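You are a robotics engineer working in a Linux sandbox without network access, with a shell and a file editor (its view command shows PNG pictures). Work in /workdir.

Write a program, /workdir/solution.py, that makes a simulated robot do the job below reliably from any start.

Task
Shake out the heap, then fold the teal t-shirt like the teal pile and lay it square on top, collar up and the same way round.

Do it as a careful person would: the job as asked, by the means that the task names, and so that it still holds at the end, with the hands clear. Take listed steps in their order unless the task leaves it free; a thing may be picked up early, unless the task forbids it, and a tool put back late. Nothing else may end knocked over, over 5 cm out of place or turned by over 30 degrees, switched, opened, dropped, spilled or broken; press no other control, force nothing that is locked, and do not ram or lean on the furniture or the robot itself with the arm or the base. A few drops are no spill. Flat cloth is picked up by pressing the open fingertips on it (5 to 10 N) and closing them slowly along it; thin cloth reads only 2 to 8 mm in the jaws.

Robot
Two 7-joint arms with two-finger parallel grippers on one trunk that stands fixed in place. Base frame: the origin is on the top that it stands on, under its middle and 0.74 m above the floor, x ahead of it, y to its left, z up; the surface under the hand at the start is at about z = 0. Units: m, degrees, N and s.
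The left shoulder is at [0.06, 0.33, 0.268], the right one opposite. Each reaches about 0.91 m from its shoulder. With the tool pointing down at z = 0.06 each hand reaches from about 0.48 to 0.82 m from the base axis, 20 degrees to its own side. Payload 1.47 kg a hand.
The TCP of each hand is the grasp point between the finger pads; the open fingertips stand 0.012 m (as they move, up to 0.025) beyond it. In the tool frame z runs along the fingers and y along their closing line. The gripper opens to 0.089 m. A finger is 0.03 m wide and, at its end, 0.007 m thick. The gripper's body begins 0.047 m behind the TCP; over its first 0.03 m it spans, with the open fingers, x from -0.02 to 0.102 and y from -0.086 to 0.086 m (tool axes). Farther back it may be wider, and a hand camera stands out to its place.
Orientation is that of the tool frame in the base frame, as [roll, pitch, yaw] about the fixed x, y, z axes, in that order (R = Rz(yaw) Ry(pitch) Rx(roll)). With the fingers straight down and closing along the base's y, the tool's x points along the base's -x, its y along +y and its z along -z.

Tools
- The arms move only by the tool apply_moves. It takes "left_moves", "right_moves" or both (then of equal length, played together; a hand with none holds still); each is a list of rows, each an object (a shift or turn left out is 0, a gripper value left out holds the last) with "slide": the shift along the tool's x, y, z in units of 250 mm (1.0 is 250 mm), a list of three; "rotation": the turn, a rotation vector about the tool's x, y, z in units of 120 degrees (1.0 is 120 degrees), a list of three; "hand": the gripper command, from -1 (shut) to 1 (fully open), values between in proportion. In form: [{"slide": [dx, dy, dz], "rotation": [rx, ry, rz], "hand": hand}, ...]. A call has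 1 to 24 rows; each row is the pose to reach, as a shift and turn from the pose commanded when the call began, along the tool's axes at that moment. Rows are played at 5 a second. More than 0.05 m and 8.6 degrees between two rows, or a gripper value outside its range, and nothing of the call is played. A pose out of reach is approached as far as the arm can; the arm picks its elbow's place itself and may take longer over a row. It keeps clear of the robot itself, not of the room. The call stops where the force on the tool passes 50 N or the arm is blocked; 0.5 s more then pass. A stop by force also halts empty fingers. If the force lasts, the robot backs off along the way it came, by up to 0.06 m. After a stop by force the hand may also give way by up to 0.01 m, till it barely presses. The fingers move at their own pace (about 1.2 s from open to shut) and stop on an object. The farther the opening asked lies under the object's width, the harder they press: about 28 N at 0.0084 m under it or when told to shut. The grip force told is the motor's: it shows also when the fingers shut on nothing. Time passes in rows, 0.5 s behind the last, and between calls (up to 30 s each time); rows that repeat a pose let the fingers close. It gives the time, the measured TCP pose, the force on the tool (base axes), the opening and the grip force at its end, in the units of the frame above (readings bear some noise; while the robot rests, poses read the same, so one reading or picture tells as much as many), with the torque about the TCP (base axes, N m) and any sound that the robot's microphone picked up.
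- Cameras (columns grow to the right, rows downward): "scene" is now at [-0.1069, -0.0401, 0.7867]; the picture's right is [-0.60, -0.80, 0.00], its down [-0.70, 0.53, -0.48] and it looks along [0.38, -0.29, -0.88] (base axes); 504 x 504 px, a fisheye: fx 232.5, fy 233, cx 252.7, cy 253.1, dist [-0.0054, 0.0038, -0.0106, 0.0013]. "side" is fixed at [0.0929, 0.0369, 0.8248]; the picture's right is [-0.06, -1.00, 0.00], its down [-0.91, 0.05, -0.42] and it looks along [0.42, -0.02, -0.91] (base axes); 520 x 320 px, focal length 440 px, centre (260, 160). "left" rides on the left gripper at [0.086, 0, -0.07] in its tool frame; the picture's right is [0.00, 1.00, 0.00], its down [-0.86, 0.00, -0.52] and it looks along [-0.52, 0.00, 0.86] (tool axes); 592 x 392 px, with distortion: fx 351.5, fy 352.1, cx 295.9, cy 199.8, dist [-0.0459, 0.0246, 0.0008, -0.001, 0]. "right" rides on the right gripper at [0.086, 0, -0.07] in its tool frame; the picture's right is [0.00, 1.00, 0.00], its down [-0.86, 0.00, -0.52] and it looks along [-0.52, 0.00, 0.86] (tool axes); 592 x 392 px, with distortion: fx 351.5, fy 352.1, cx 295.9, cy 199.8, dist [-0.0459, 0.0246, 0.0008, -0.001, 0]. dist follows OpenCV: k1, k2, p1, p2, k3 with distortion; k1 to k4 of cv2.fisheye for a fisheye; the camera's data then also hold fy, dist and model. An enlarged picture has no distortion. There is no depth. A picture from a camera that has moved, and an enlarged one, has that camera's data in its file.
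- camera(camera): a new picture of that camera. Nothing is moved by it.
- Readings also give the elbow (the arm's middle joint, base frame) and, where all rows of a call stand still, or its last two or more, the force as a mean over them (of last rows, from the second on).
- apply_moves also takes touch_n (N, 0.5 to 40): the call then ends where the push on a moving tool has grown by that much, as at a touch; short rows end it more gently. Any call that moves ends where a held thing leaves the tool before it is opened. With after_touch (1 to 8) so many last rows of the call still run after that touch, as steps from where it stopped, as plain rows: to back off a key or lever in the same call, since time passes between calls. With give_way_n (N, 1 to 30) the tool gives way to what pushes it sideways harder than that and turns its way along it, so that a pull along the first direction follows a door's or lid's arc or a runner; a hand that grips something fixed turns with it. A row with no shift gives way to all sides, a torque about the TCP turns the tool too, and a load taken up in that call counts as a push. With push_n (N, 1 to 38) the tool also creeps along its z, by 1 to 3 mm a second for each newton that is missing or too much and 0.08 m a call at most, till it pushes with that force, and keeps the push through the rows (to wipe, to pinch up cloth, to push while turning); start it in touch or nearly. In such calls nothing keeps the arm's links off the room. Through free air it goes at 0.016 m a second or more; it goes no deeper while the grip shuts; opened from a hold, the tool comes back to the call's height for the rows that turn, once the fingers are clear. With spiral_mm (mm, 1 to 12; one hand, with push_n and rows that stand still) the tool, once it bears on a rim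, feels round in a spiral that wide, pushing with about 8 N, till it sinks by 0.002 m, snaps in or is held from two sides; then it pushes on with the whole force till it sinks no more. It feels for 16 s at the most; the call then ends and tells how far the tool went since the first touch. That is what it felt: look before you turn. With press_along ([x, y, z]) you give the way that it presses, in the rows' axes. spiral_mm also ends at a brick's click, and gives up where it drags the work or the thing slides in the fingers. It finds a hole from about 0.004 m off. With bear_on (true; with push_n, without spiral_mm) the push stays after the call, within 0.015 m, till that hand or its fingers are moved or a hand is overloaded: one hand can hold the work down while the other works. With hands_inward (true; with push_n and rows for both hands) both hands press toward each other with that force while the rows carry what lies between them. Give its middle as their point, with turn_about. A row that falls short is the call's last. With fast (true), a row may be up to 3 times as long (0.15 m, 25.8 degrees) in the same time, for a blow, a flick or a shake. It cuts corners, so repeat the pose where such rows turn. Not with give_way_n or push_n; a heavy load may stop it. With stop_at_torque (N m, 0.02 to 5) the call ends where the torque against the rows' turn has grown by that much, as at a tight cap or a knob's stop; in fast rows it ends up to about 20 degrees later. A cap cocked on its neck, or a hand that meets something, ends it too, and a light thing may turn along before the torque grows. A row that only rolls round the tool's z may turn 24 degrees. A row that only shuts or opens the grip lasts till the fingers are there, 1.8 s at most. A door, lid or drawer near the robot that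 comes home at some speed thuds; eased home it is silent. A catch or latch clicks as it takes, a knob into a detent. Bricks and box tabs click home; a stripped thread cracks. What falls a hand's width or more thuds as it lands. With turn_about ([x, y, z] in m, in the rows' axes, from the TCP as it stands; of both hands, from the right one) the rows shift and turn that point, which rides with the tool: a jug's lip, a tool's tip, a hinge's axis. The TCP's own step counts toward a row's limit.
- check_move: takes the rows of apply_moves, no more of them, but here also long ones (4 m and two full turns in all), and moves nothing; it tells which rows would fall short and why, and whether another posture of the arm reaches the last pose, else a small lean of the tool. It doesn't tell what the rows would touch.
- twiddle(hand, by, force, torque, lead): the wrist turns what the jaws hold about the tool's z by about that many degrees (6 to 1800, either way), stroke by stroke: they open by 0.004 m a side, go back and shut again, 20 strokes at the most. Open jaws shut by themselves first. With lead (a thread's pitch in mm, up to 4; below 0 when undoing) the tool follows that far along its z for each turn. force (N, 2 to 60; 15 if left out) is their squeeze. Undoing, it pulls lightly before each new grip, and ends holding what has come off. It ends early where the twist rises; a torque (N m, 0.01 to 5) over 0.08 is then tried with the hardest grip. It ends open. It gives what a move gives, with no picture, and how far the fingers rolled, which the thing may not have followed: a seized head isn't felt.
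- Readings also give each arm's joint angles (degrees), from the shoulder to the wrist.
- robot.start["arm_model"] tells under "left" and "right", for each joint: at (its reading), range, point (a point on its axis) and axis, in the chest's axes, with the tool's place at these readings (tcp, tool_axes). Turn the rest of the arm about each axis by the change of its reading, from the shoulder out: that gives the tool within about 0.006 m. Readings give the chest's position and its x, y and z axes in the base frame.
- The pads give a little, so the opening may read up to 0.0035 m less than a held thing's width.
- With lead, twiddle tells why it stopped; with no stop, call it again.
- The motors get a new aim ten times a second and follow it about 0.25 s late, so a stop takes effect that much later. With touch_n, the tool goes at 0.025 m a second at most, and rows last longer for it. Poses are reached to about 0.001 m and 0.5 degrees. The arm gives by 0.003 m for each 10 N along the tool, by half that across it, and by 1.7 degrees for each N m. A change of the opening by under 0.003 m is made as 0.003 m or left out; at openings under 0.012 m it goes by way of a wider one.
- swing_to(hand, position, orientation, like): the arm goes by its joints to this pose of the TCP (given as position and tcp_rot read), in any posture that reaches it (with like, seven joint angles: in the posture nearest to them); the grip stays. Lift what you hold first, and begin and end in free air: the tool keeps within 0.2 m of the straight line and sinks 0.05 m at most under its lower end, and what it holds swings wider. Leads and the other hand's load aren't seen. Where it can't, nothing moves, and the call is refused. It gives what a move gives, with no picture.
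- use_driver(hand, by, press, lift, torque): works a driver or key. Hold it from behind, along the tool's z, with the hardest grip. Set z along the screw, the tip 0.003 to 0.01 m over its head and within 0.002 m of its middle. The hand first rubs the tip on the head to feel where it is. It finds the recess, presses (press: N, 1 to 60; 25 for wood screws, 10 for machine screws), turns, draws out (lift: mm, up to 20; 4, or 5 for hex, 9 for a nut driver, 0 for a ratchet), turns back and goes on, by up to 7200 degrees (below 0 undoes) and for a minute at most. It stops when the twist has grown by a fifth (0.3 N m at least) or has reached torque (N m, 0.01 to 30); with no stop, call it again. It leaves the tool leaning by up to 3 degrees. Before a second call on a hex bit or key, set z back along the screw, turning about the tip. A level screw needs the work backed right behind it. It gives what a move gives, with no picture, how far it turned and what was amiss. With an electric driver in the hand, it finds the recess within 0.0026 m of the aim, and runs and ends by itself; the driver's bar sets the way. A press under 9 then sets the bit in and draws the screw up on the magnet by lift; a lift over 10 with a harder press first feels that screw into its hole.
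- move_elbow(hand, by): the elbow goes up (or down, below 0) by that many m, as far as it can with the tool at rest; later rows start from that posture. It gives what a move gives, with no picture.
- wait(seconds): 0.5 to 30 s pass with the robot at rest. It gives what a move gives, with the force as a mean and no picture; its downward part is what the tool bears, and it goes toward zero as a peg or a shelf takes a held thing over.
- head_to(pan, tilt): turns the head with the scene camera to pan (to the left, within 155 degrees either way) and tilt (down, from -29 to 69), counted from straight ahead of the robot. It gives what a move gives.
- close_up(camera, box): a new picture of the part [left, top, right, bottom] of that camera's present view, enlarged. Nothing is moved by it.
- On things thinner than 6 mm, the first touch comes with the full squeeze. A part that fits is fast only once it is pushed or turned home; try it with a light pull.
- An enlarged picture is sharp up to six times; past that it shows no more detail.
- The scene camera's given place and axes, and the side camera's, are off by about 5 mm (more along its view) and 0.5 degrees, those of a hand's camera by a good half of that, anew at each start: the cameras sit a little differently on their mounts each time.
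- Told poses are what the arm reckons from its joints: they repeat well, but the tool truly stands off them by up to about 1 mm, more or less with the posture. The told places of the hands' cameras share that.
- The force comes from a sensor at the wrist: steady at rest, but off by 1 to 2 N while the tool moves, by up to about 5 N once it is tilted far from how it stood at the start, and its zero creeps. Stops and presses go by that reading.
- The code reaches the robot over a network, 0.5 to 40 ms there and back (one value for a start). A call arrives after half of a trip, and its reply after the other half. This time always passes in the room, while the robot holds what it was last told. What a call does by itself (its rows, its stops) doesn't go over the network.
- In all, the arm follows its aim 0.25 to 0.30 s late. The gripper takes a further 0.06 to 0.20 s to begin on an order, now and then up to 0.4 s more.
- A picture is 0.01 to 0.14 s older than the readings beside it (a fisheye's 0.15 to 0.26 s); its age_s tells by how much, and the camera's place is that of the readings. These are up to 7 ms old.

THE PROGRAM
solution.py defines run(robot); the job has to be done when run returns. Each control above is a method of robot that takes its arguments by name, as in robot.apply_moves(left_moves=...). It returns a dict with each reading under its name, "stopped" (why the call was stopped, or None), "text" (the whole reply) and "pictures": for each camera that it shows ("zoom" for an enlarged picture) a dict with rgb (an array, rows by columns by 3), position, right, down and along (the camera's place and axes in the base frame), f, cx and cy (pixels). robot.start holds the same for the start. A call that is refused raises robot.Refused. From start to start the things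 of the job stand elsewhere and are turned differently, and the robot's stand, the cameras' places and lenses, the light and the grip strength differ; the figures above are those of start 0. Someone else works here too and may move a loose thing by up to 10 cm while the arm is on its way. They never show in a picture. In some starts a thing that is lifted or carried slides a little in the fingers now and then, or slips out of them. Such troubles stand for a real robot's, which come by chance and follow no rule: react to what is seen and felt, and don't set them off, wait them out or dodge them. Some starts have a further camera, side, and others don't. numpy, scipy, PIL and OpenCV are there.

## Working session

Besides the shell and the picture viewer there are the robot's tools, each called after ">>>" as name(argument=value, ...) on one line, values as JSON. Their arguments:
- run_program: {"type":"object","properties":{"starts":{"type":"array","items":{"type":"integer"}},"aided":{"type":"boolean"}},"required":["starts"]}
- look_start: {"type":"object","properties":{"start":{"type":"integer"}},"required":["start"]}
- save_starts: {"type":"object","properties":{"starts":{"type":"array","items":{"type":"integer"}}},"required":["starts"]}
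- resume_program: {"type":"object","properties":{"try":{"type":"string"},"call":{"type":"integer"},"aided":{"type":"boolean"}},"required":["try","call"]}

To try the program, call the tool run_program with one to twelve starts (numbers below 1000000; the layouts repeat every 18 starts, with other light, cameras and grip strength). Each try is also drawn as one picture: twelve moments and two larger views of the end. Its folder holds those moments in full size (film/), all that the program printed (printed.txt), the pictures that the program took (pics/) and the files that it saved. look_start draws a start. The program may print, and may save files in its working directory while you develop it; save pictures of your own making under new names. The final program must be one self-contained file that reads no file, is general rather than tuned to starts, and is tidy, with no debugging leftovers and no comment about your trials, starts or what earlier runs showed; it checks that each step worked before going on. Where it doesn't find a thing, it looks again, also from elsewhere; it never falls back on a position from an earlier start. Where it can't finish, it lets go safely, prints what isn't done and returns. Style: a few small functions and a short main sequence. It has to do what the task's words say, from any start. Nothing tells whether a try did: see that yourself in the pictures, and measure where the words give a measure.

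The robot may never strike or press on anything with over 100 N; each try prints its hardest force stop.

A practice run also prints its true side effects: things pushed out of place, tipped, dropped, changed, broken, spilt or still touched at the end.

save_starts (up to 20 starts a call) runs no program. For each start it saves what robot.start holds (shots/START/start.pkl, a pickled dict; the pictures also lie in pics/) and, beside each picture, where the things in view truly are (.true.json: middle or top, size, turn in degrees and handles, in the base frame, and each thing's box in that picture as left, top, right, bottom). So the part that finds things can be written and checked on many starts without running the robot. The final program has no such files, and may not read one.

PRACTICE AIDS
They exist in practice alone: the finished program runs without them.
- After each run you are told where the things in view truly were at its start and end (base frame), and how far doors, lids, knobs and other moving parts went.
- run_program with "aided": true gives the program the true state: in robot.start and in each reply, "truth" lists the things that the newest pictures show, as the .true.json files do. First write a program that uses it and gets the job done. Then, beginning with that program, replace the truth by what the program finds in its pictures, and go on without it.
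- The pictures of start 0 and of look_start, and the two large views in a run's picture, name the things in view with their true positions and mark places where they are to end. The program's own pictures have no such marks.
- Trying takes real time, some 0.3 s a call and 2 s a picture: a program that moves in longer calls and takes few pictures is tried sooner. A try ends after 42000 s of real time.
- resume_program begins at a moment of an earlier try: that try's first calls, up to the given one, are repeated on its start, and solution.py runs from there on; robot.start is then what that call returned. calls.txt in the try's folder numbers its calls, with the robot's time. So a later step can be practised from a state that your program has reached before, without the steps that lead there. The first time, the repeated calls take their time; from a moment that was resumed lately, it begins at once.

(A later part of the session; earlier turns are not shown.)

View /workdir/tmp/scene_a.png

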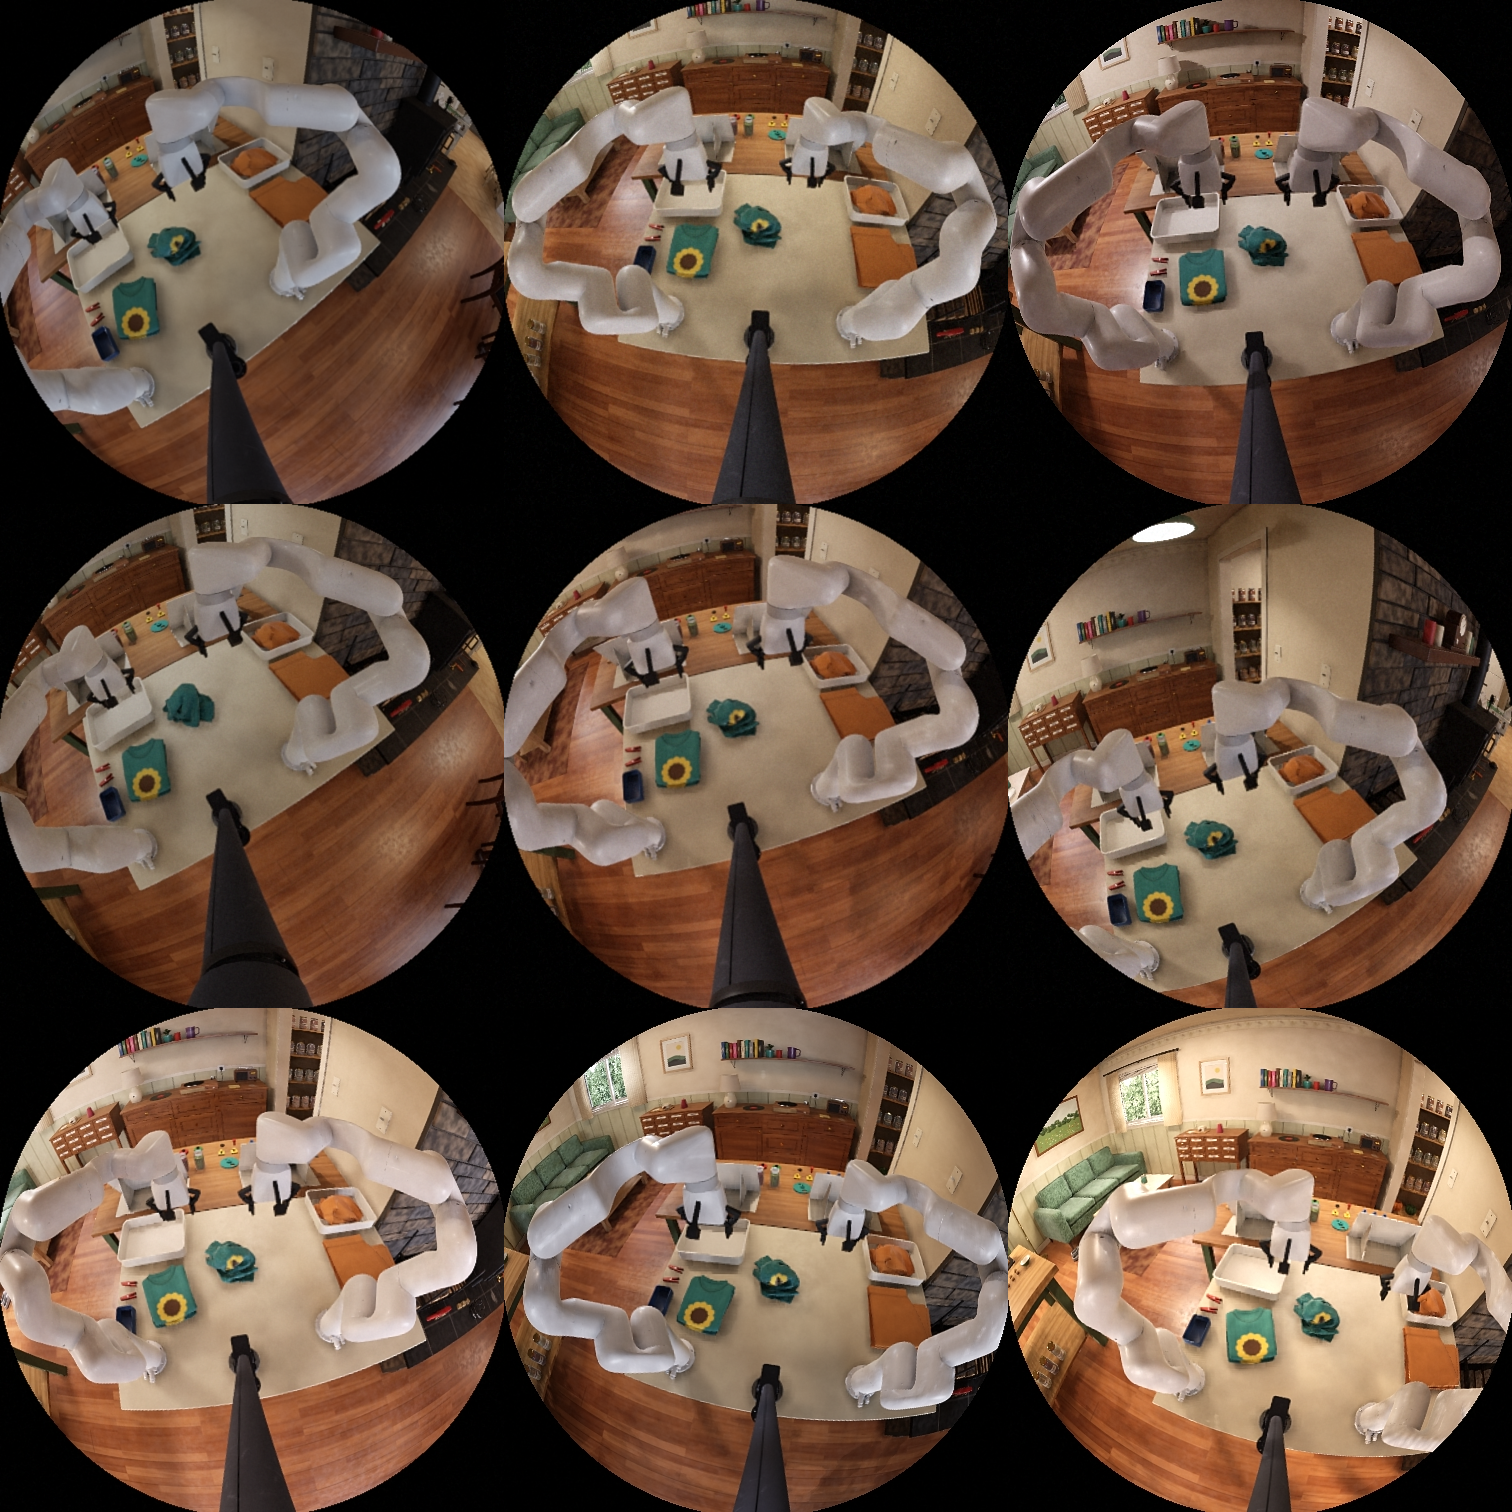

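View /workdir/tmp/side.png

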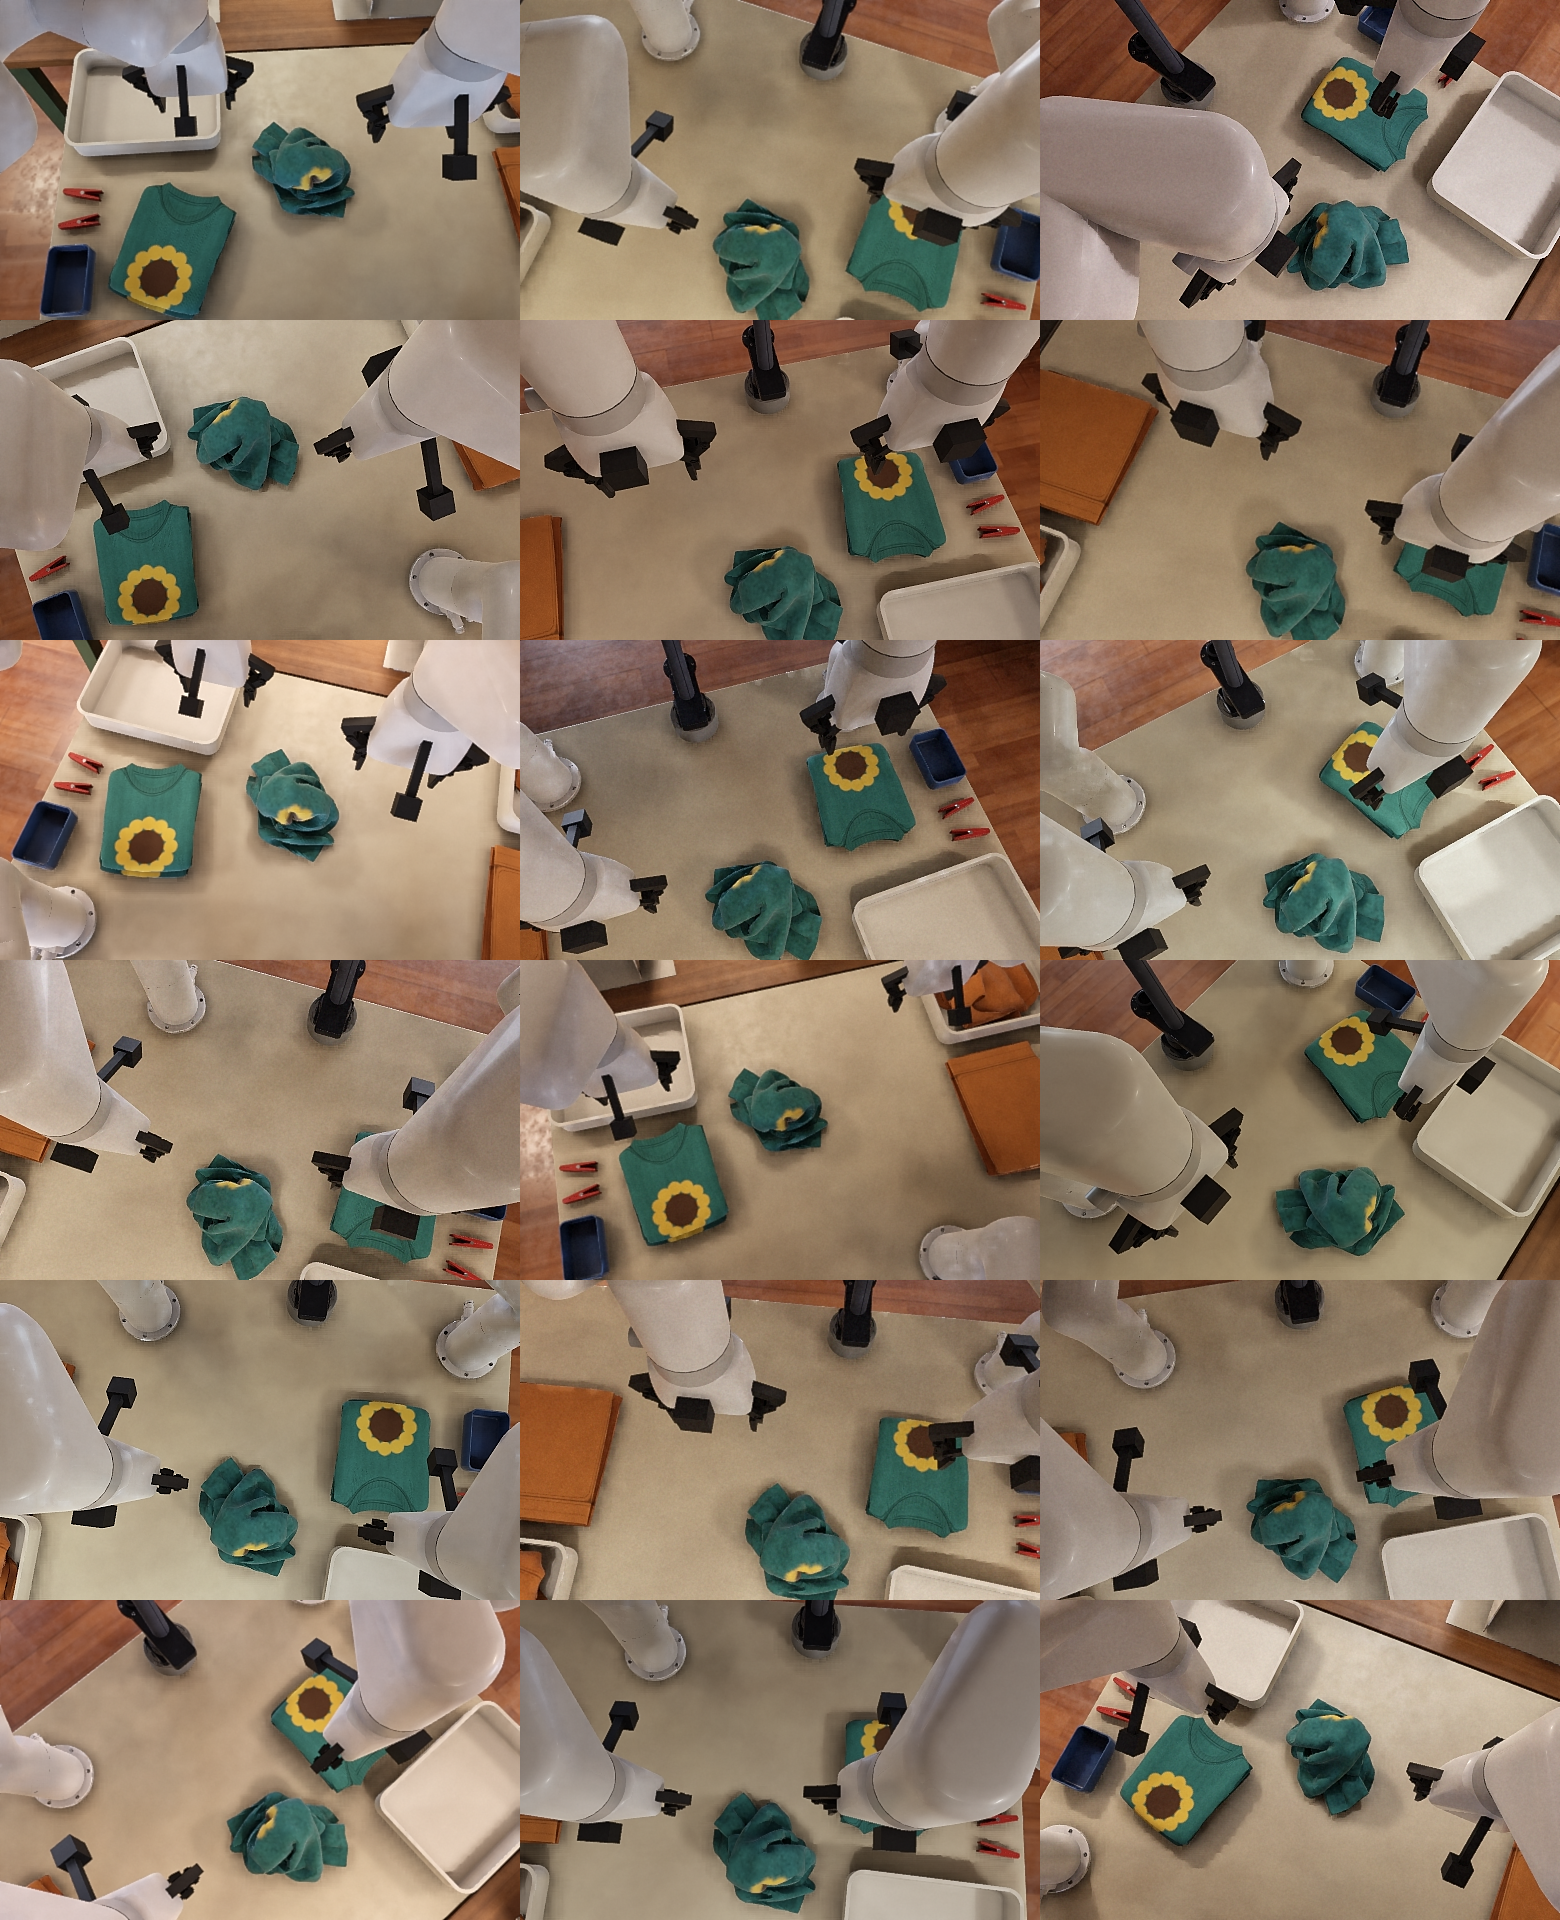

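>>> look_start(start=3)

```text
time: 0.0
left_position: [0.4471, 0.1196, 0.2644]
left_tcp_rot: [180.0, 0.0, 179.9]
left_force: [0.0, 0.0, 0.0]
left_ft_torque: [0.0, 0.0, 0.0]
left_gripper_width: 0.0888
left_gripper_force: 0.0
left_joint angles: [26.8, -6.8, 1.6, 118.4, 0.2, 68.4, -151.7]
left_elbow: [0.0752, 0.3208, 0.5647]
right_position: [0.3343, -0.2045, 0.3672]
right_tcp_rot: [-180.0, 0.0, 180.0]
right_force: [0.0, 0.0, 0.0]
right_ft_torque: [0.0, 0.0, 0.0]
right_gripper_width: 0.0888
right_gripper_force: 0.1
right_joint angles: [62.8, -38.5, -24.8, 123.6, -15.1, 92.1, -137.7]
right_elbow: [0.0128, -0.4688, 0.5271]
chest position: [-0.0001, 0.0001, 0.2681]
chest axes: [[1.0, -0.0004, 0.0], [0.0004, 1.0, 0.0], [0.0, 0.0, 1.0]]
head pan, tilt: [-31.4, 68.8]
pictures: runs/002_start3/pics/000_scene.png, runs/002_start3/pics/000_right.png, runs/002_start3/pics/000_left.png, runs/002_start3/pics/000_side.png
```

```bash
cd /workdir; cat > solution.py <<'EOF'
import numpy as np, time, pickle
from scipy.spatial.transform import Rotation as Rot

def run(robot):
    print([a for a in dir(robot) if not a.startswith('_')])
    print(robot.start.get('truth'))
    t=time.time()
    r=robot.head_to(pan=0,tilt=60)
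    print(time.time()-t, r['text'], list(r['pictures']), list(r))
    t=time.time()
    r=robot.apply_moves(left_moves=[{"slide":[0,0.18*(i+1),-0.1*(i+1)]} for i in range(6)], right_moves=[{"slide":[0,-0.18*(i+1),-0.1*(i+1)]} for i in range(6)])
    print(time.time()-t, r['text'], list(r['pictures']), list(r))
    t=time.time()
    r=robot.camera(camera='scene')
    print(time.time()-t, r['text'], list(r['pictures']), list(r))
    t=time.time()
    r=robot.close_up(camera='scene',box=[150,150,350,350])
    print(time.time()-t, r['text'], {k:(v if k!='rgb' else v.shape) for k,v in r['pictures']['zoom'].items()}, list(r))
    r=robot.close_up(camera='scene',box=[120,200,220,320])
    print(time.time()-t, r['text'], {k:(v if k!='rgb' else v.shape) for k,v in r['pictures']['zoom'].items()}, list(r))
    r=robot.close_up(camera='left',box=[0,0,592,392])
    print(time.time()-t, r['text'], {k:(v if k!='rgb' else v.shape) for k,v in r['pictures']['zoom'].items()}, list(r))
    t=time.time()
    r=robot.wait(seconds=5)
    print(time.time()-t, r['text'])
    r=robot.check_move(left_moves=[{"slide":[-2,0,0]}])
    print(r)
EOF
```

```text
(no output)
```

>>> run_program(starts=[0], aided=true)

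```text
start 0: the program crashed; ended at 1 s after 2 calls; force stops 0; side effects: none; picture: runs/003_start0/film.png
truly, at the start (base frame, m): teal t-shirt middle [0.441, -0.067, 0.032], its own corners (two of the hem, then the upper outer ends) [[0.445, -0.146, 0.001], [0.436, -0.074, 0.001], [0.539, -0.018, 0.001], [0.364, -0.122, 0.001]], the middle of its top edge [0.463, 0.017, 0.005], 21% lying open; folded teal t-shirt middle [0.304, 0.184, 0.031], turned -110.0 degrees; folded teal t-shirt middle [0.303, 0.191, 0.01], turned -113.0 degrees; laundry tray middle [0.619, 0.245, 0.03], turned -90.0 degrees; storm peg middle [0.42, 0.37, 0.008], turned -100.0 degrees; storm peg middle [0.36, 0.37, 0.008], turned -82.0 degrees; peg tin middle [0.25, 0.37, 0.02], turned -90.0 degrees
truly, at the end (base frame, m): teal t-shirt middle [0.441, -0.067, 0.032], its own corners (two of the hem, then the upper outer ends) [[0.445, -0.146, 0.001], [0.436, -0.074, 0.001], [0.539, -0.018, 0.001], [0.364, -0.122, 0.001]], the middle of its top edge [0.463, 0.017, 0.005], 21% lying open; folded teal t-shirt middle [0.304, 0.184, 0.031], turned -110.0 degrees; folded teal t-shirt middle [0.303, 0.191, 0.01], turned -113.0 degrees; laundry tray middle [0.619, 0.245, 0.03], turned -90.0 degrees; storm peg middle [0.42, 0.37, 0.008], turned -100.0 degrees; storm peg middle [0.36, 0.37, 0.008], turned -82.0 degrees; peg tin middle [0.25, 0.37, 0.02], turned -90.0 degrees
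 0.191, 0.01], 'size': [0.189, 0.229, 0.021], 'yaw': -113.0, 'tilt': 0, 'foot_top_z': [-0.002, 0.022]}, {'name': 'laundry tray', 'centre': [0.619, 0.245, 0.03], 'size': [0.3, 0.23, 0.06], 'yaw': -90.0, 'tilt': 0, 'foot_top_z': [0.0, 0.06]}, {'name': 'storm peg', 'centre': [0.42, 0.37, 0.008], 'size': [0.076, 0.02, 0.016], 'yaw': -100.0, 'tilt': 0, 'foot_top_z': [0.0, 0.016]}, {'name': 'storm peg', 'centre': [0.36, 0.37, 0.008], 'size': [0.076, 0.02, 0.016], 'yaw': -82.0, 'tilt': 0, 'foot_top_z': [0.0, 0.016]}, {'name': 'peg tin', 'centre': [0.25, 0.37, 0.02], 'size': [0.075, 0.12, 0.04], 'yaw': -90.0, 'tilt': 0, 'foot_top_z': [0.0, 0.04]}]
3.443061113357544 time: 1.5
left_position: [0.4493, 0.1116, 0.2817]
left_tcp_rot: [-180.0, 0.0, 180.0]
left_force: [0.1, -0.1, 0.0]
left_ft_torque: [0.01, 0.01, 0.0]
left_gripper_width: 0.0888
left_gripper_force: 0.0
left_joint angles: [27.2, -6.1, 2.0, 114.8, 0.2, 71.3, -150.8]
left_elbow: [0.078, 0.3189, 0.5651]
right_position: [0.3525, -0.1711, 0.3416]
right_tcp_rot: [-180.0, 0.0, -180.0]
right_force: [0.0, 0.0, 0.0]
right_ft_torque: [0.01, 0.0, 0.0]
right_gripper_width: 0.0888
right_gripper_force: 0.1
right_joint angles: [62.3, -31.9, -24.8, 124.5, -12.9, 85.2, -137.9]
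right_elbow: [0.0259, -0.442, 0.542]
chest position: [0.0001, -0.0002, 0.268]
chest axes: [[1.0, 0.0, 0.0], [0.0, 1.0, 0.0], [0.0, 0.0, 1.0]]
head pan, tilt: [0.0, 60.1] [] ['stopped', 'text', 'time', 'left_position', 'left_tcp_rot', 'left_force', 'left_ft_torque', 'left_gripper_width', 'left_gripper_force', 'left_joint angles', 'left_elbow', 'right_position', 'right_tcp_rot', 'right_force', 'right_ft_torque', 'right_gripper_width', 'right_gripper_force', 'right_joint angles', 'right_elbow', 'chest position', 'chest axes', 'head pan, tilt', 'truth', 'pictures']
Traceback (most recent call last):
  File "solution.py", line 11, in run
    r=robot.apply_moves(left_moves=[{"slide":[0,0.18*(i+1),-0.1*(i+1)]} for i in range(6)], right_moves=[{"slide":[0,-0.18*(i+1),-0.1*(i+1)]} for i in range(6)])
Refused: row 1 steps farther than a row can; nothing moved
```

View /workdir/runs/002_start3/pics/000_side.png

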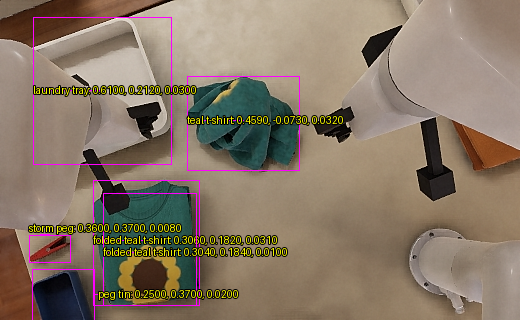

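```bash
cd /workdir; ls -R runs/003_start0 | head -30; cat runs/003_start0/calls.txt | cut -c1-300; head -c 600 runs/003_start0/printed.txt; mkdir -p dev; cat > dev/base.py <<'EOF'
import numpy as np, cv2, time, pickle, os
from scipy.spatial.transform import Rotation as Rot, Slerp

HANDS = ('left', 'right')


def unit(v):
    v = np.asarray(v, float)
    return v / np.linalg.norm(v)


def down(yaw=0.0, lean=(0, 0)):
    """Fingers down; yaw 0 closes along y with the camera towards the robot. lean: the way the fingers point, degrees."""
    base = Rot.from_euler('z', yaw, degrees=True) * Rot.from_euler('y', 180, degrees=True)
    return Rot.from_rotvec([lean[1], -lean[0], 0], degrees=True) * base


class Bot:
    def __init__(self, robot):
        self.robot = robot
        self.r = robot.start
        self.t0 = time.time()

    def pos(self, h):
        return np.array(self.r[h + '_position'], float)

    def rot(self, h):
        return Rot.from_euler('xyz', self.r[h + '_tcp_rot'], degrees=True)

    def width(self, h):
        return self.r[h + '_gripper_width']

    def force(self, h):
        return np.array(self.r[h + '_force'], float)

    def rows(self, h, path):
        p0, r0 = self.pos(h), self.rot(h)
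        out = []
        for p, r, g in path:
            row = {'slide': (r0.inv().apply(np.asarray(p) - p0) / 0.25).tolist(),
                   'rotation': ((r0.inv() * r).as_rotvec(degrees=True) / 120).tolist()}
            if g is not None:
                row['hand'] = float(np.clip(g / 0.0445 - 1, -1, 1))
            out.append(row)
        return out

    def play(self, paths, **kw):
        n = len(next(iter(paths.values())))
        i = 0
        while i < n:
            m = 24
            for h, p in paths.items():
                r0 = self.rot(h)
                for k, (_, r, _) in enumerate(p[i:i + m]):
                    if np.degrees((r0.inv() * r).magnitude()) > 115:
                        m = k
                        break
            self.r = self.robot.apply_moves(**{h + '_moves': self.rows(h, p[i:i + m]) for h, p in paths.items()}, **kw)
            if self.r['stopped']:
                print('stopped:', self.r['stopped'])
                break
            i += m
        return self.r

    def go(self, step=0.04, turn=7.5, **kw):
        """kw: left=/right= list of waypoints (pos, rot, opening); others go to apply_moves."""
        ways = {h: kw.pop(h) for h in HANDS if h in kw}
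        ways = {h: (w if isinstance(w, list) else [w]) for h, w in ways.items()}
        last = {h: (self.pos(h), self.rot(h)) for h in ways}
        paths = {h: [] for h in ways}
        for k in range(len(next(iter(ways.values())))):
            goal = {}
            for h in ways:
                p, r, g = (tuple(ways[h][k]) + (None, None))[:3]
                goal[h] = (last[h][0] if p is None else np.asarray(p, float), last[h][1] if r is None else r, g)
            n = max(max(np.linalg.norm(goal[h][0] - last[h][0]) / step,
                        np.degrees((last[h][1].inv() * goal[h][1]).magnitude()) / turn) for h in ways)
            n = max(1, int(np.ceil(n)))
            for h in ways:
                (p0, r0), (p1, r1, g) = last[h], goal[h]
                v = (r0.inv() * r1).as_rotvec()
                paths[h] += [(p0 + (p1 - p0) * t, r0 * Rot.from_rotvec(v * t), g) for t in np.arange(1, n + 1) / n]
                last[h] = (p1, r1)
        return self.play(paths, **kw)

    def pic(self, cam, box=None):
        if box is None:
            r = self.robot.camera(camera=cam)
            p = r['pictures'][cam]
        else:
            r = self.robot.close_up(camera=cam, box=box)
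            p = r['pictures']['zoom']
        self.truth = r.get('truth')
        return p

    def say(self, tag=''):
        r = self.r
        print('%s t=%.1f real=%.0f' % (tag, r['time'], time.time() - self.t0), *['| %s %s %s w=%.4f F=%s' % (h[0], r[h + '_position'], r[h + '_tcp_rot'], r[h + '_gripper_width'], r[h + '_force']) for h in HANDS])

    def shirt(self):
        for t in (self.truth or []):
            if t['name'] == 'teal t-shirt':
                return {k: v for k, v in t.items() if k not in ('name', 'box')}
EOF
cat > dev/e1.py <<'EOF'

def run(robot):
    b = Bot(robot)
    b.r = robot.head_to(pan=0, tilt=60)
    b.say()
    r = b.go(left=([0.35, 0.40, 0.40], down()), right=([0.35, -0.45, 0.40], down()))
    b.say(); print(list(r['pictures']), r.get('truth'))
    p = b.pic('scene'); b.say()
    for box in ([150,150,350,350],[120,200,220,320],[100,100,400,400]):
        p = b.pic('scene', box); print({k:(v if k!='rgb' else v.shape) for k,v in p.items()}); b.say()
    p = b.pic('left', [0,0,592,392]); print({k:(v if k!='rgb' else v.shape) for k,v in p.items()}); b.say()
    print(robot.check_move(left_moves=[{"slide":[-2,0,0]}]))
    b.go(left=([0.42, 0.18, 0.22], down()))
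    b.say()
    b.pic('left')
    b.go(left=([0.35, 0.40, 0.40], down()), right=([0.44, -0.07, 0.2], down()))
    b.say()
    b.go(right=([0.44, -0.07, 0.05], down()))
    b.say()
    b.go(right=(None, None, 0.0))
    b.say()
    b.go(right=([0.44, -0.17, 0.6], down()))
    b.say()
    b.pic('scene'); print(b.shirt())
    b.pic('side')
    b.say()
EOF
cat dev/base.py dev/e1.py > solution.py
```

```text
runs/003_start0:
calls.txt
film
film.png
pics
printed.txt
solution.py

runs/003_start0/film:
00_0s.png
01_0s.png
02_0s.png
03_0s.png
04_0s.png
05_0s.png
06_1s.png
07_1s.png
08_1s.png
09_1s.png
10_1s.png
11_1s.png

runs/003_start0/pics:
000_left.json
000_left.png
000_right.json
000_right.png
000_scene.json
000_scene.png
000_side.json
1 1.5 s head_to
['Refused', 'start']
[{'name': 'teal t-shirt', 'centre': [0.441, -0.067, 0.032], 'corners': [[0.39, -0.168, 0.004], [0.558, -0.019, 0.008], [0.485, 0.031, 0.002], [0.341, -0.138, 0.004]], 'top_z': 0.111, 'own_corners': [[0.445, -0.146, 0.001], [0.436, -0.074, 0.001], [0.539, -0.018, 0.001], [0.364, -0.122, 0.001]], 'lies_open': 0.21, 'neck': [0.463, 0.017, 0.005]}, {'name': 'folded teal t-shirt', 'centre': [0.304, 0.184, 0.031], 'size': [0.189, 0.229, 0.021], 'yaw': -110.0, 'tilt': 0, 'foot_top_z': [0.021, 0.042]}, {'name': 'folded teal t-shirt', 'centre': [0.303, 0.191, 0.01], 'size': [0.189,
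```

>>> run_program(starts=[0], aided=true)

```text
start 0: the program ran to its end; ended at 17 s after 16 calls; force stops 0; side effects: line tee is still touched; picture: runs/004_start0/film.png
truly, at the start (base frame, m): teal t-shirt middle [0.441, -0.067, 0.032], its own corners (two of the hem, then the upper outer ends) [[0.445, -0.146, 0.001], [0.436, -0.074, 0.001], [0.539, -0.018, 0.001], [0.364, -0.122, 0.001]], the middle of its top edge [0.463, 0.017, 0.005], 21% lying open; folded teal t-shirt middle [0.304, 0.184, 0.031], turned -110.0 degrees; folded teal t-shirt middle [0.303, 0.191, 0.01], turned -113.0 degrees; laundry tray middle [0.619, 0.245, 0.03], turned -90.0 degrees; storm peg middle [0.42, 0.37, 0.008], turned -100.0 degrees; storm peg middle [0.36, 0.37, 0.008], turned -82.0 degrees; peg tin middle [0.25, 0.37, 0.02], turned -90.0 degrees
truly, at the end (base frame, m): teal t-shirt middle [0.448, -0.168, 0.501], its own corners (two of the hem, then the upper outer ends) [[0.449, -0.199, 0.436], [0.447, -0.168, 0.513], [0.521, -0.123, 0.451], [0.406, -0.208, 0.342]], the middle of its top edge [0.459, -0.138, 0.426], 12% lying open; storm peg middle [0.36, 0.37, 0.008], turned -82.0 degrees; storm peg middle [0.42, 0.37, 0.008], turned -100.0 degrees; peg tin middle [0.25, 0.37, 0.02], turned -90.0 degrees; folded teal t-shirt middle [0.304, 0.184, 0.031], turned -110.0 degrees; folded teal t-shirt middle [0.303, 0.191, 0.01], turned -113.0 degrees
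 -0.018, 0.001], [0.364, -0.122, 0.001]], 'lies_open': 0.21, 'neck': [0.463, 0.017, 0.005]}, {'name': 'storm peg', 'centre': [0.36, 0.37, 0.008], 'size': [0.076, 0.02, 0.016], 'yaw': -82.0, 'tilt': 0, 'foot_top_z': [0.0, 0.016]}, {'name': 'storm peg', 'centre': [0.42, 0.37, 0.008], 'size': [0.076, 0.02, 0.016], 'yaw': -100.0, 'tilt': 0, 'foot_top_z': [0.0, 0.016]}, {'name': 'peg tin', 'centre': [0.25, 0.37, 0.02], 'size': [0.075, 0.12, 0.04], 'yaw': -90.0, 'tilt': 0, 'foot_top_z': [0.0, 0.04]}, {'name': 'folded orange shorts', 'centre': [0.329, -0.624, 0.024], 'size': [0.317, 0.278, 0.016], 'yaw': -89.0, 'tilt': 0, 'foot_top_z': [0.016, 0.032]}, {'name': 'folded orange shorts', 'centre': [0.31, -0.627, 0.008], 'size': [0.317, 0.278, 0.016], 'yaw': -91.0, 'tilt': 0, 'foot_top_z': [-0.003, 0.018]}, {'name': 'folded teal t-shirt', 'centre': [0.304, 0.184, 0.031], 'size': [0.189, 0.229, 0.021], 'yaw': -110.0, 'tilt': 0, 'foot_top_z': [0.021, 0.042]}, {'name': 'folded teal t-shirt', 'centre': [0.303, 0.191, 0.01], 'size': [0.189, 0.229, 0.021], 'yaw': -113.0, 'tilt': 0, 'foot_top_z': [-0.002, 0.022]}], 'pictures': {}}
 t=6.4 real=25 | l [0.4208, 0.1797, 0.2191] [179.9, -0.1, 180.0] w=0.0888 F=[-0.1, 0.5, -0.2] | r [0.3495, -0.4502, 0.3999] [-180.0, 0.0, -180.0] w=0.0888 F=[0.2, 0.5, 0.3]
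 t=9.2 real=35 | l [0.3488, 0.4001, 0.3999] [-179.9, 0.1, -179.9] w=0.0888 F=[0.0, -0.1, -0.2] | r [0.4404, -0.0698, 0.1999] [-179.8, -0.1, 179.9] w=0.0888 F=[0.0, 0.0, 0.2]
 t=10.5 real=51 | l [0.3489, 0.4, 0.3998] [-180.0, 0.0, 180.0] w=0.0888 F=[-0.1, -0.1, 0.0] | r [0.4399, -0.0699, 0.0504] [179.8, 0.1, -179.9] w=0.0888 F=[0.0, -0.2, 1.2]
 t=13.8 real=194 | l [0.3489, 0.3999, 0.3998] [-180.0, 0.0, 180.0] w=0.0888 F=[-0.1, -0.1, -0.2] | r [0.4404, -0.0699, 0.0509] [179.6, 0.3, -180.0] w=0.0137 F=[0.0, 1.2, 2.6]
 t=17.4 real=341 | l [0.349, 0.4001, 0.3997] [-180.0, 0.0, -179.9] w=0.0888 F=[-0.1, -0.2, -0.3] | r [0.4422, -0.1624, 0.5712] [-180.0, -0.2, -180.0] w=0.0133 F=[0.0, 0.2, -0.4]
{'centre': [0.448, -0.168, 0.501], 'corners': [[0.444, -0.25, 0.418], [0.546, -0.15, 0.502], [0.505, -0.101, 0.46], [0.378, -0.158, 0.563]], 'top_z': 0.592, 'own_corners': [[0.449, -0.199, 0.436], [0.447, -0.168, 0.513], [0.52, -0.122, 0.451], [0.407, -0.208, 0.342]], 'lies_open': 0.12, 'neck': [0.459, -0.138, 0.426]}
 t=17.4 real=346 | l [0.349, 0.4001, 0.3997] [-180.0, 0.0, -179.9] w=0.0888 F=[-0.1, -0.2, -0.3] | r [0.4422, -0.1624, 0.5712] [-180.0, -0.2, -180.0] w=0.0133 F=[0.0, 0.2, -0.4]
```

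View /workdir/runs/004_start0/film.png

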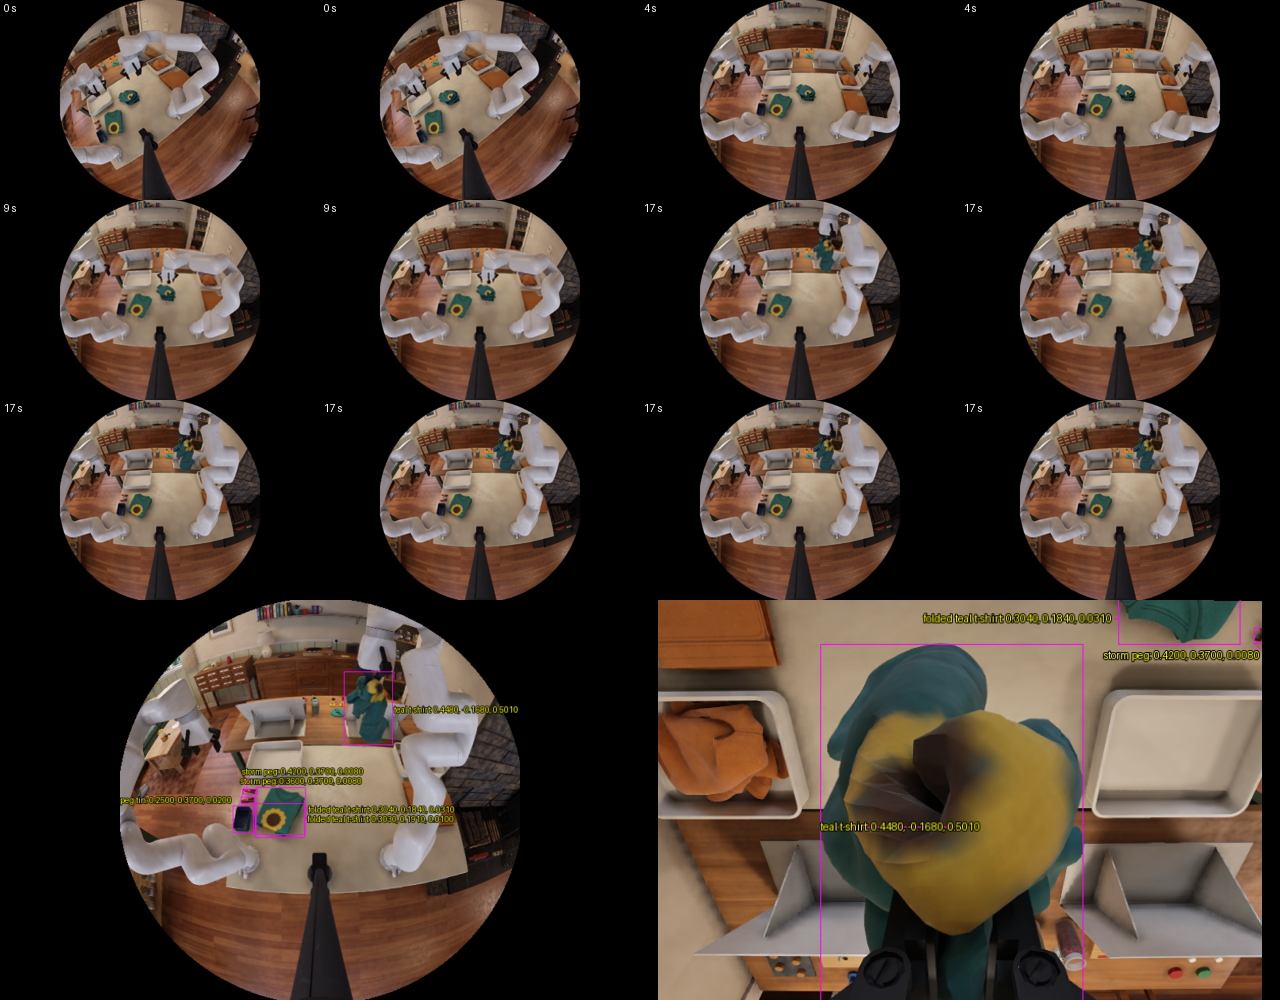

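```bash
cd /workdir; cut -c1-420 runs/004_start0/printed.txt | head -14; cat runs/004_start0/calls.txt; ls runs/004_start0/pics
```

```text
 t=1.5 real=4 | l [0.4493, 0.1116, 0.2817] [-180.0, 0.0, 180.0] w=0.0888 F=[0.1, 0.0, 0.0] | r [0.3525, -0.1711, 0.3416] [-180.0, 0.0, -180.0] w=0.0888 F=[0.1, 0.0, 0.0]
 t=4.0 real=11 | l [0.3495, 0.4005, 0.4001] [-179.9, 0.0, 180.0] w=0.0888 F=[0.1, 0.0, -0.1] | r [0.3496, -0.4506, 0.3999] [179.9, 0.0, 179.9] w=0.0888 F=[0.2, 0.5, 0.3]
[] [{'name': 'teal t-shirt', 'centre': [0.441, -0.067, 0.032], 'corners': [[0.39, -0.168, 0.004], [0.558, -0.019, 0.008], [0.485, 0.031, 0.002], [0.341, -0.138, 0.004]], 'top_z': 0.111, 'own_corners': [[0.445, -0.146, 0.001], [0.436, -0.074, 0.001], [0.539, -0.018, 0.001], [0.364, -0.122, 0.001]], 'lies_open': 0.21, 'neck': [0.463, 0.017, 0.005]}, {'name': 'storm peg', 'centre': [0.36, 0.37, 0.008], 'size': [0.076, 0
 t=4.0 real=13 | l [0.3495, 0.4005, 0.4001] [-179.9, 0.0, 180.0] w=0.0888 F=[0.1, 0.0, -0.1] | r [0.3496, -0.4506, 0.3999] [179.9, 0.0, 179.9] w=0.0888 F=[0.2, 0.5, 0.3]
{'position': array([-9.170e-02,  1.000e-04,  7.884e-01]), 'right': array([ 8.e-04, -1.e+00,  0.e+00]), 'down': array([-8.665e-01, -7.000e-04, -4.991e-01]), 'along': array([ 4.991e-01,  4.000e-04, -8.665e-01]), 'f': 508.2, 'cx': 259.8, 'cy': 260.8, 'age_s': 0.188, 'rgb': (504, 504, 3)}
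 t=4.0 real=14 | l [0.3495, 0.4005, 0.4001] [-179.9, 0.0, 180.0] w=0.0888 F=[0.1, 0.0, -0.1] | r [0.3496, -0.4506, 0.3999] [179.9, 0.0, 179.9] w=0.0888 F=[0.2, 0.5, 0.3]
{'position': array([-9.170e-02,  1.000e-04,  7.884e-01]), 'right': array([ 8.e-04, -1.e+00,  0.e+00]), 'down': array([-8.665e-01, -7.000e-04, -4.991e-01]), 'along': array([ 4.991e-01,  4.000e-04, -8.665e-01]), 'f': 844.0, 'cx': 592.4, 'cy': 221.3, 'age_s': 0.208, 'rgb': (504, 504, 3)}
 t=4.0 real=15 | l [0.3495, 0.4005, 0.4001] [-179.9, 0.0, 180.0] w=0.0888 F=[0.1, 0.0, -0.1] | r [0.3496, -0.4506, 0.3999] [179.9, 0.0, 179.9] w=0.0888 F=[0.2, 0.5, 0.3]
{'position': array([-9.170e-02,  1.000e-04,  7.884e-01]), 'right': array([ 8.e-04, -1.e+00,  0.e+00]), 'down': array([-8.665e-01, -7.000e-04, -4.991e-01]), 'along': array([ 4.991e-01,  4.000e-04, -8.665e-01]), 'f': 269.2, 'cx': 258.6, 'cy': 259.6, 'age_s': 0.195, 'rgb': (504, 504, 3)}
 t=4.0 real=17 | l [0.3495, 0.4005, 0.4001] [-179.9, 0.0, 180.0] w=0.0888 F=[0.1, 0.0, -0.1] | r [0.3496, -0.4506, 0.3999] [179.9, 0.0, 179.9] w=0.0888 F=[0.2, 0.5, 0.3]
{'position': array([0.2627, 0.4005, 0.4706]), 'right': array([ 2.0e-04,  1.0e+00, -1.1e-03]), 'down': array([8.559e-01, 4.000e-04, 5.170e-01]), 'along': array([ 0.517 , -0.0011, -0.8559]), 'f': 343.9, 'cx': 294.9, 'cy': 199.9, 'age_s': 0.116, 'rgb': (393, 592, 3)}
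 t=4.0 real=18 | l [0.3495, 0.4005, 0.4001] [-179.9, 0.0, 180.0] w=0.0888 F=[0.1, 0.0, -0.1] | r [0.3496, -0.4506, 0.3999] [179.9, 0.0, 179.9] w=0.0888 F=[0.2, 0.5, 0.3]
{'stopped': None, 'text': 'left hand would fall short: row 1 (row 1: joint 7 at its end (1 is at the shoulder); short by 0.191 m and 0.0 degrees; no clear posture reaches the last pose from here)', 'left hand would fall short': 'row 1 (row 1: joint 7 at its end (1 is at the shoulder); short by 0.191 m and 0.0 degrees; no clear posture reaches the last pose from here)', 'truth': [{'name': 'teal t-shirt', 'centre': [0.
 t=6.4 real=25 | l [0.4208, 0.1797, 0.2191] [179.9, -0.1, 180.0] w=0.0888 F=[-0.1, 0.5, -0.2] | r [0.3495, -0.4502, 0.3999] [-180.0, 0.0, -180.0] w=0.0888 F=[0.2, 0.5, 0.3]
1 1.5 s head_to
2 4.0 s apply_moves
3 4.0 s camera
4 4.0 s close_up
5 4.0 s close_up
6 4.0 s close_up
7 4.1 s close_up
8 4.1 s check_move
9 6.4 s apply_moves
10 6.4 s camera
11 9.2 s apply_moves
12 10.5 s apply_moves
13 13.8 s apply_moves
14 17.4 s apply_moves
15 17.4 s camera
16 17.4 s camera
000_left.json
000_left.png
000_right.json
000_right.png
000_scene.json
000_scene.png
000_side.json
000_side.png
003_scene.json
003_scene.png
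004_zoom.json
004_zoom.png
005_zoom.json
005_zoom.png
006_zoom.json
006_zoom.png
007_zoom.json
007_zoom.png
010_left.json
010_left.png
017_scene.json
017_scene.png
018_side.json
018_side.png
```

```bash
cd /workdir/runs/004_start0/pics; python3 -c "
import cv2,numpy as np
a=[cv2.imread(f) for f in ['004_zoom.png','005_zoom.png','006_zoom.png']]
b=[cv2.imread(f) for f in ['010_left.png','018_side.png']]
top=np.hstack(a)
bot=np.zeros((392,1512,3),np.uint8); bot[:392,:592]=b[0]; bot[:320,600:1120]=b[1]
s=cv2.imread('017_scene.png')[40:236,240:436]; bot[:,1120:]=cv2.resize(s,(392,392))
cv2.imwrite('/workdir/tmp/v.png',np.vstack([top,bot]))
"
```

```text
(no output)
```

View /workdir/tmp/v.png

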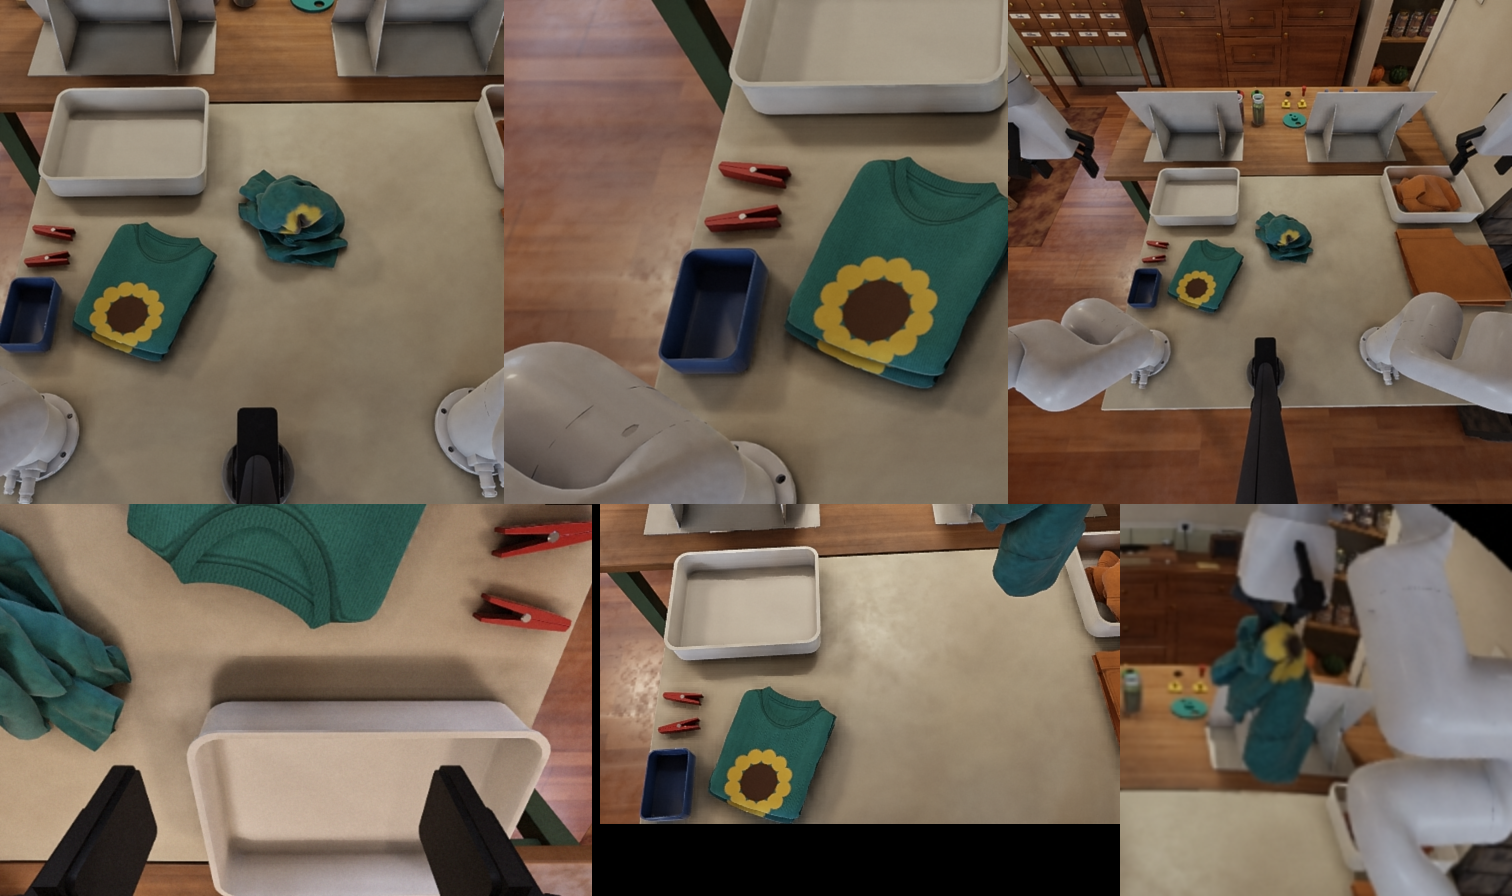

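```bash
cd /workdir; which gcc g++ cc clang; python3 -c "import numba" ; python3 -c "import mujoco"; python3 -c "import torch"; python3 -c "import sklearn"; python3 -c "import matplotlib"; python3 -V; cat > dev/e2.py <<'EOF'

def run(robot):
    b = Bot(robot)
    print('wall', time.strftime('%H:%M:%S'), os.getcwd(), list(robot.start['pictures']))
    b.r = robot.head_to(pan=-8, tilt=58)
    b.go(left=([0.35, 0.30, 0.35], down(90)), right=([0.30, -0.50, 0.35], down(-90)), step=0.14, turn=24, fast=True)
    b.say()
    b.go(left=([0.30, 0.50, 0.35], down(179)), right=([0.25, -0.62, 0.35], down(-179)), step=0.14, turn=24, fast=True)
    b.say(); print(b.r['left_joint angles'], b.r['right_joint angles'])
    p = b.pic('scene', [150,150,354,354])
    pickle.dump((p, b.truth), open('view.pkl', 'wb'))
    b.say()
    b.go(right=([0.45, -0.33, 0.04], down(-179), 0.04)); b.say()
    b.go(right=([0.45, -0.33, 0.015], down(-179), 0.04), touch_n=5); b.say()
    b.go(right=([0.45, -0.33, 0.04], down(-179), 0.04)); b.say()
    b.go(right=([0.45, -0.33, 0.021], down(-179), 0.04)); b.say()
    b.go(right=([0.45, -0.33, 0.021], down(-179), 0.0)); b.say()
    print('wall', time.strftime('%H:%M:%S'))
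EOF
cat dev/base.py dev/e2.py > solution.py
```

```text
Python 3.13.15
which: no gcc in (/usr/local/sbin:/usr/local/bin:/usr/sbin:/usr/bin:/sbin:/bin)
which: no g++ in (/usr/local/sbin:/usr/local/bin:/usr/sbin:/usr/bin:/sbin:/bin)
which: no cc in (/usr/local/sbin:/usr/local/bin:/usr/sbin:/usr/bin:/sbin:/bin)
which: no clang in (/usr/local/sbin:/usr/local/bin:/usr/sbin:/usr/bin:/sbin:/bin)
Traceback (most recent call last):
  File "<string>", line 1, in <module>
    import numba
ModuleNotFoundError: No module named 'numba'
Traceback (most recent call last):
  File "<string>", line 1, in <module>
    import torch
ModuleNotFoundError: No module named 'torch'
Traceback (most recent call last):
  File "<string>", line 1, in <module>
    import sklearn
ModuleNotFoundError: No module named 'sklearn'
Traceback (most recent call last):
  File "<string>", line 1, in <module>
    import matplotlib
ModuleNotFoundError: No module named 'matplotlib'
```

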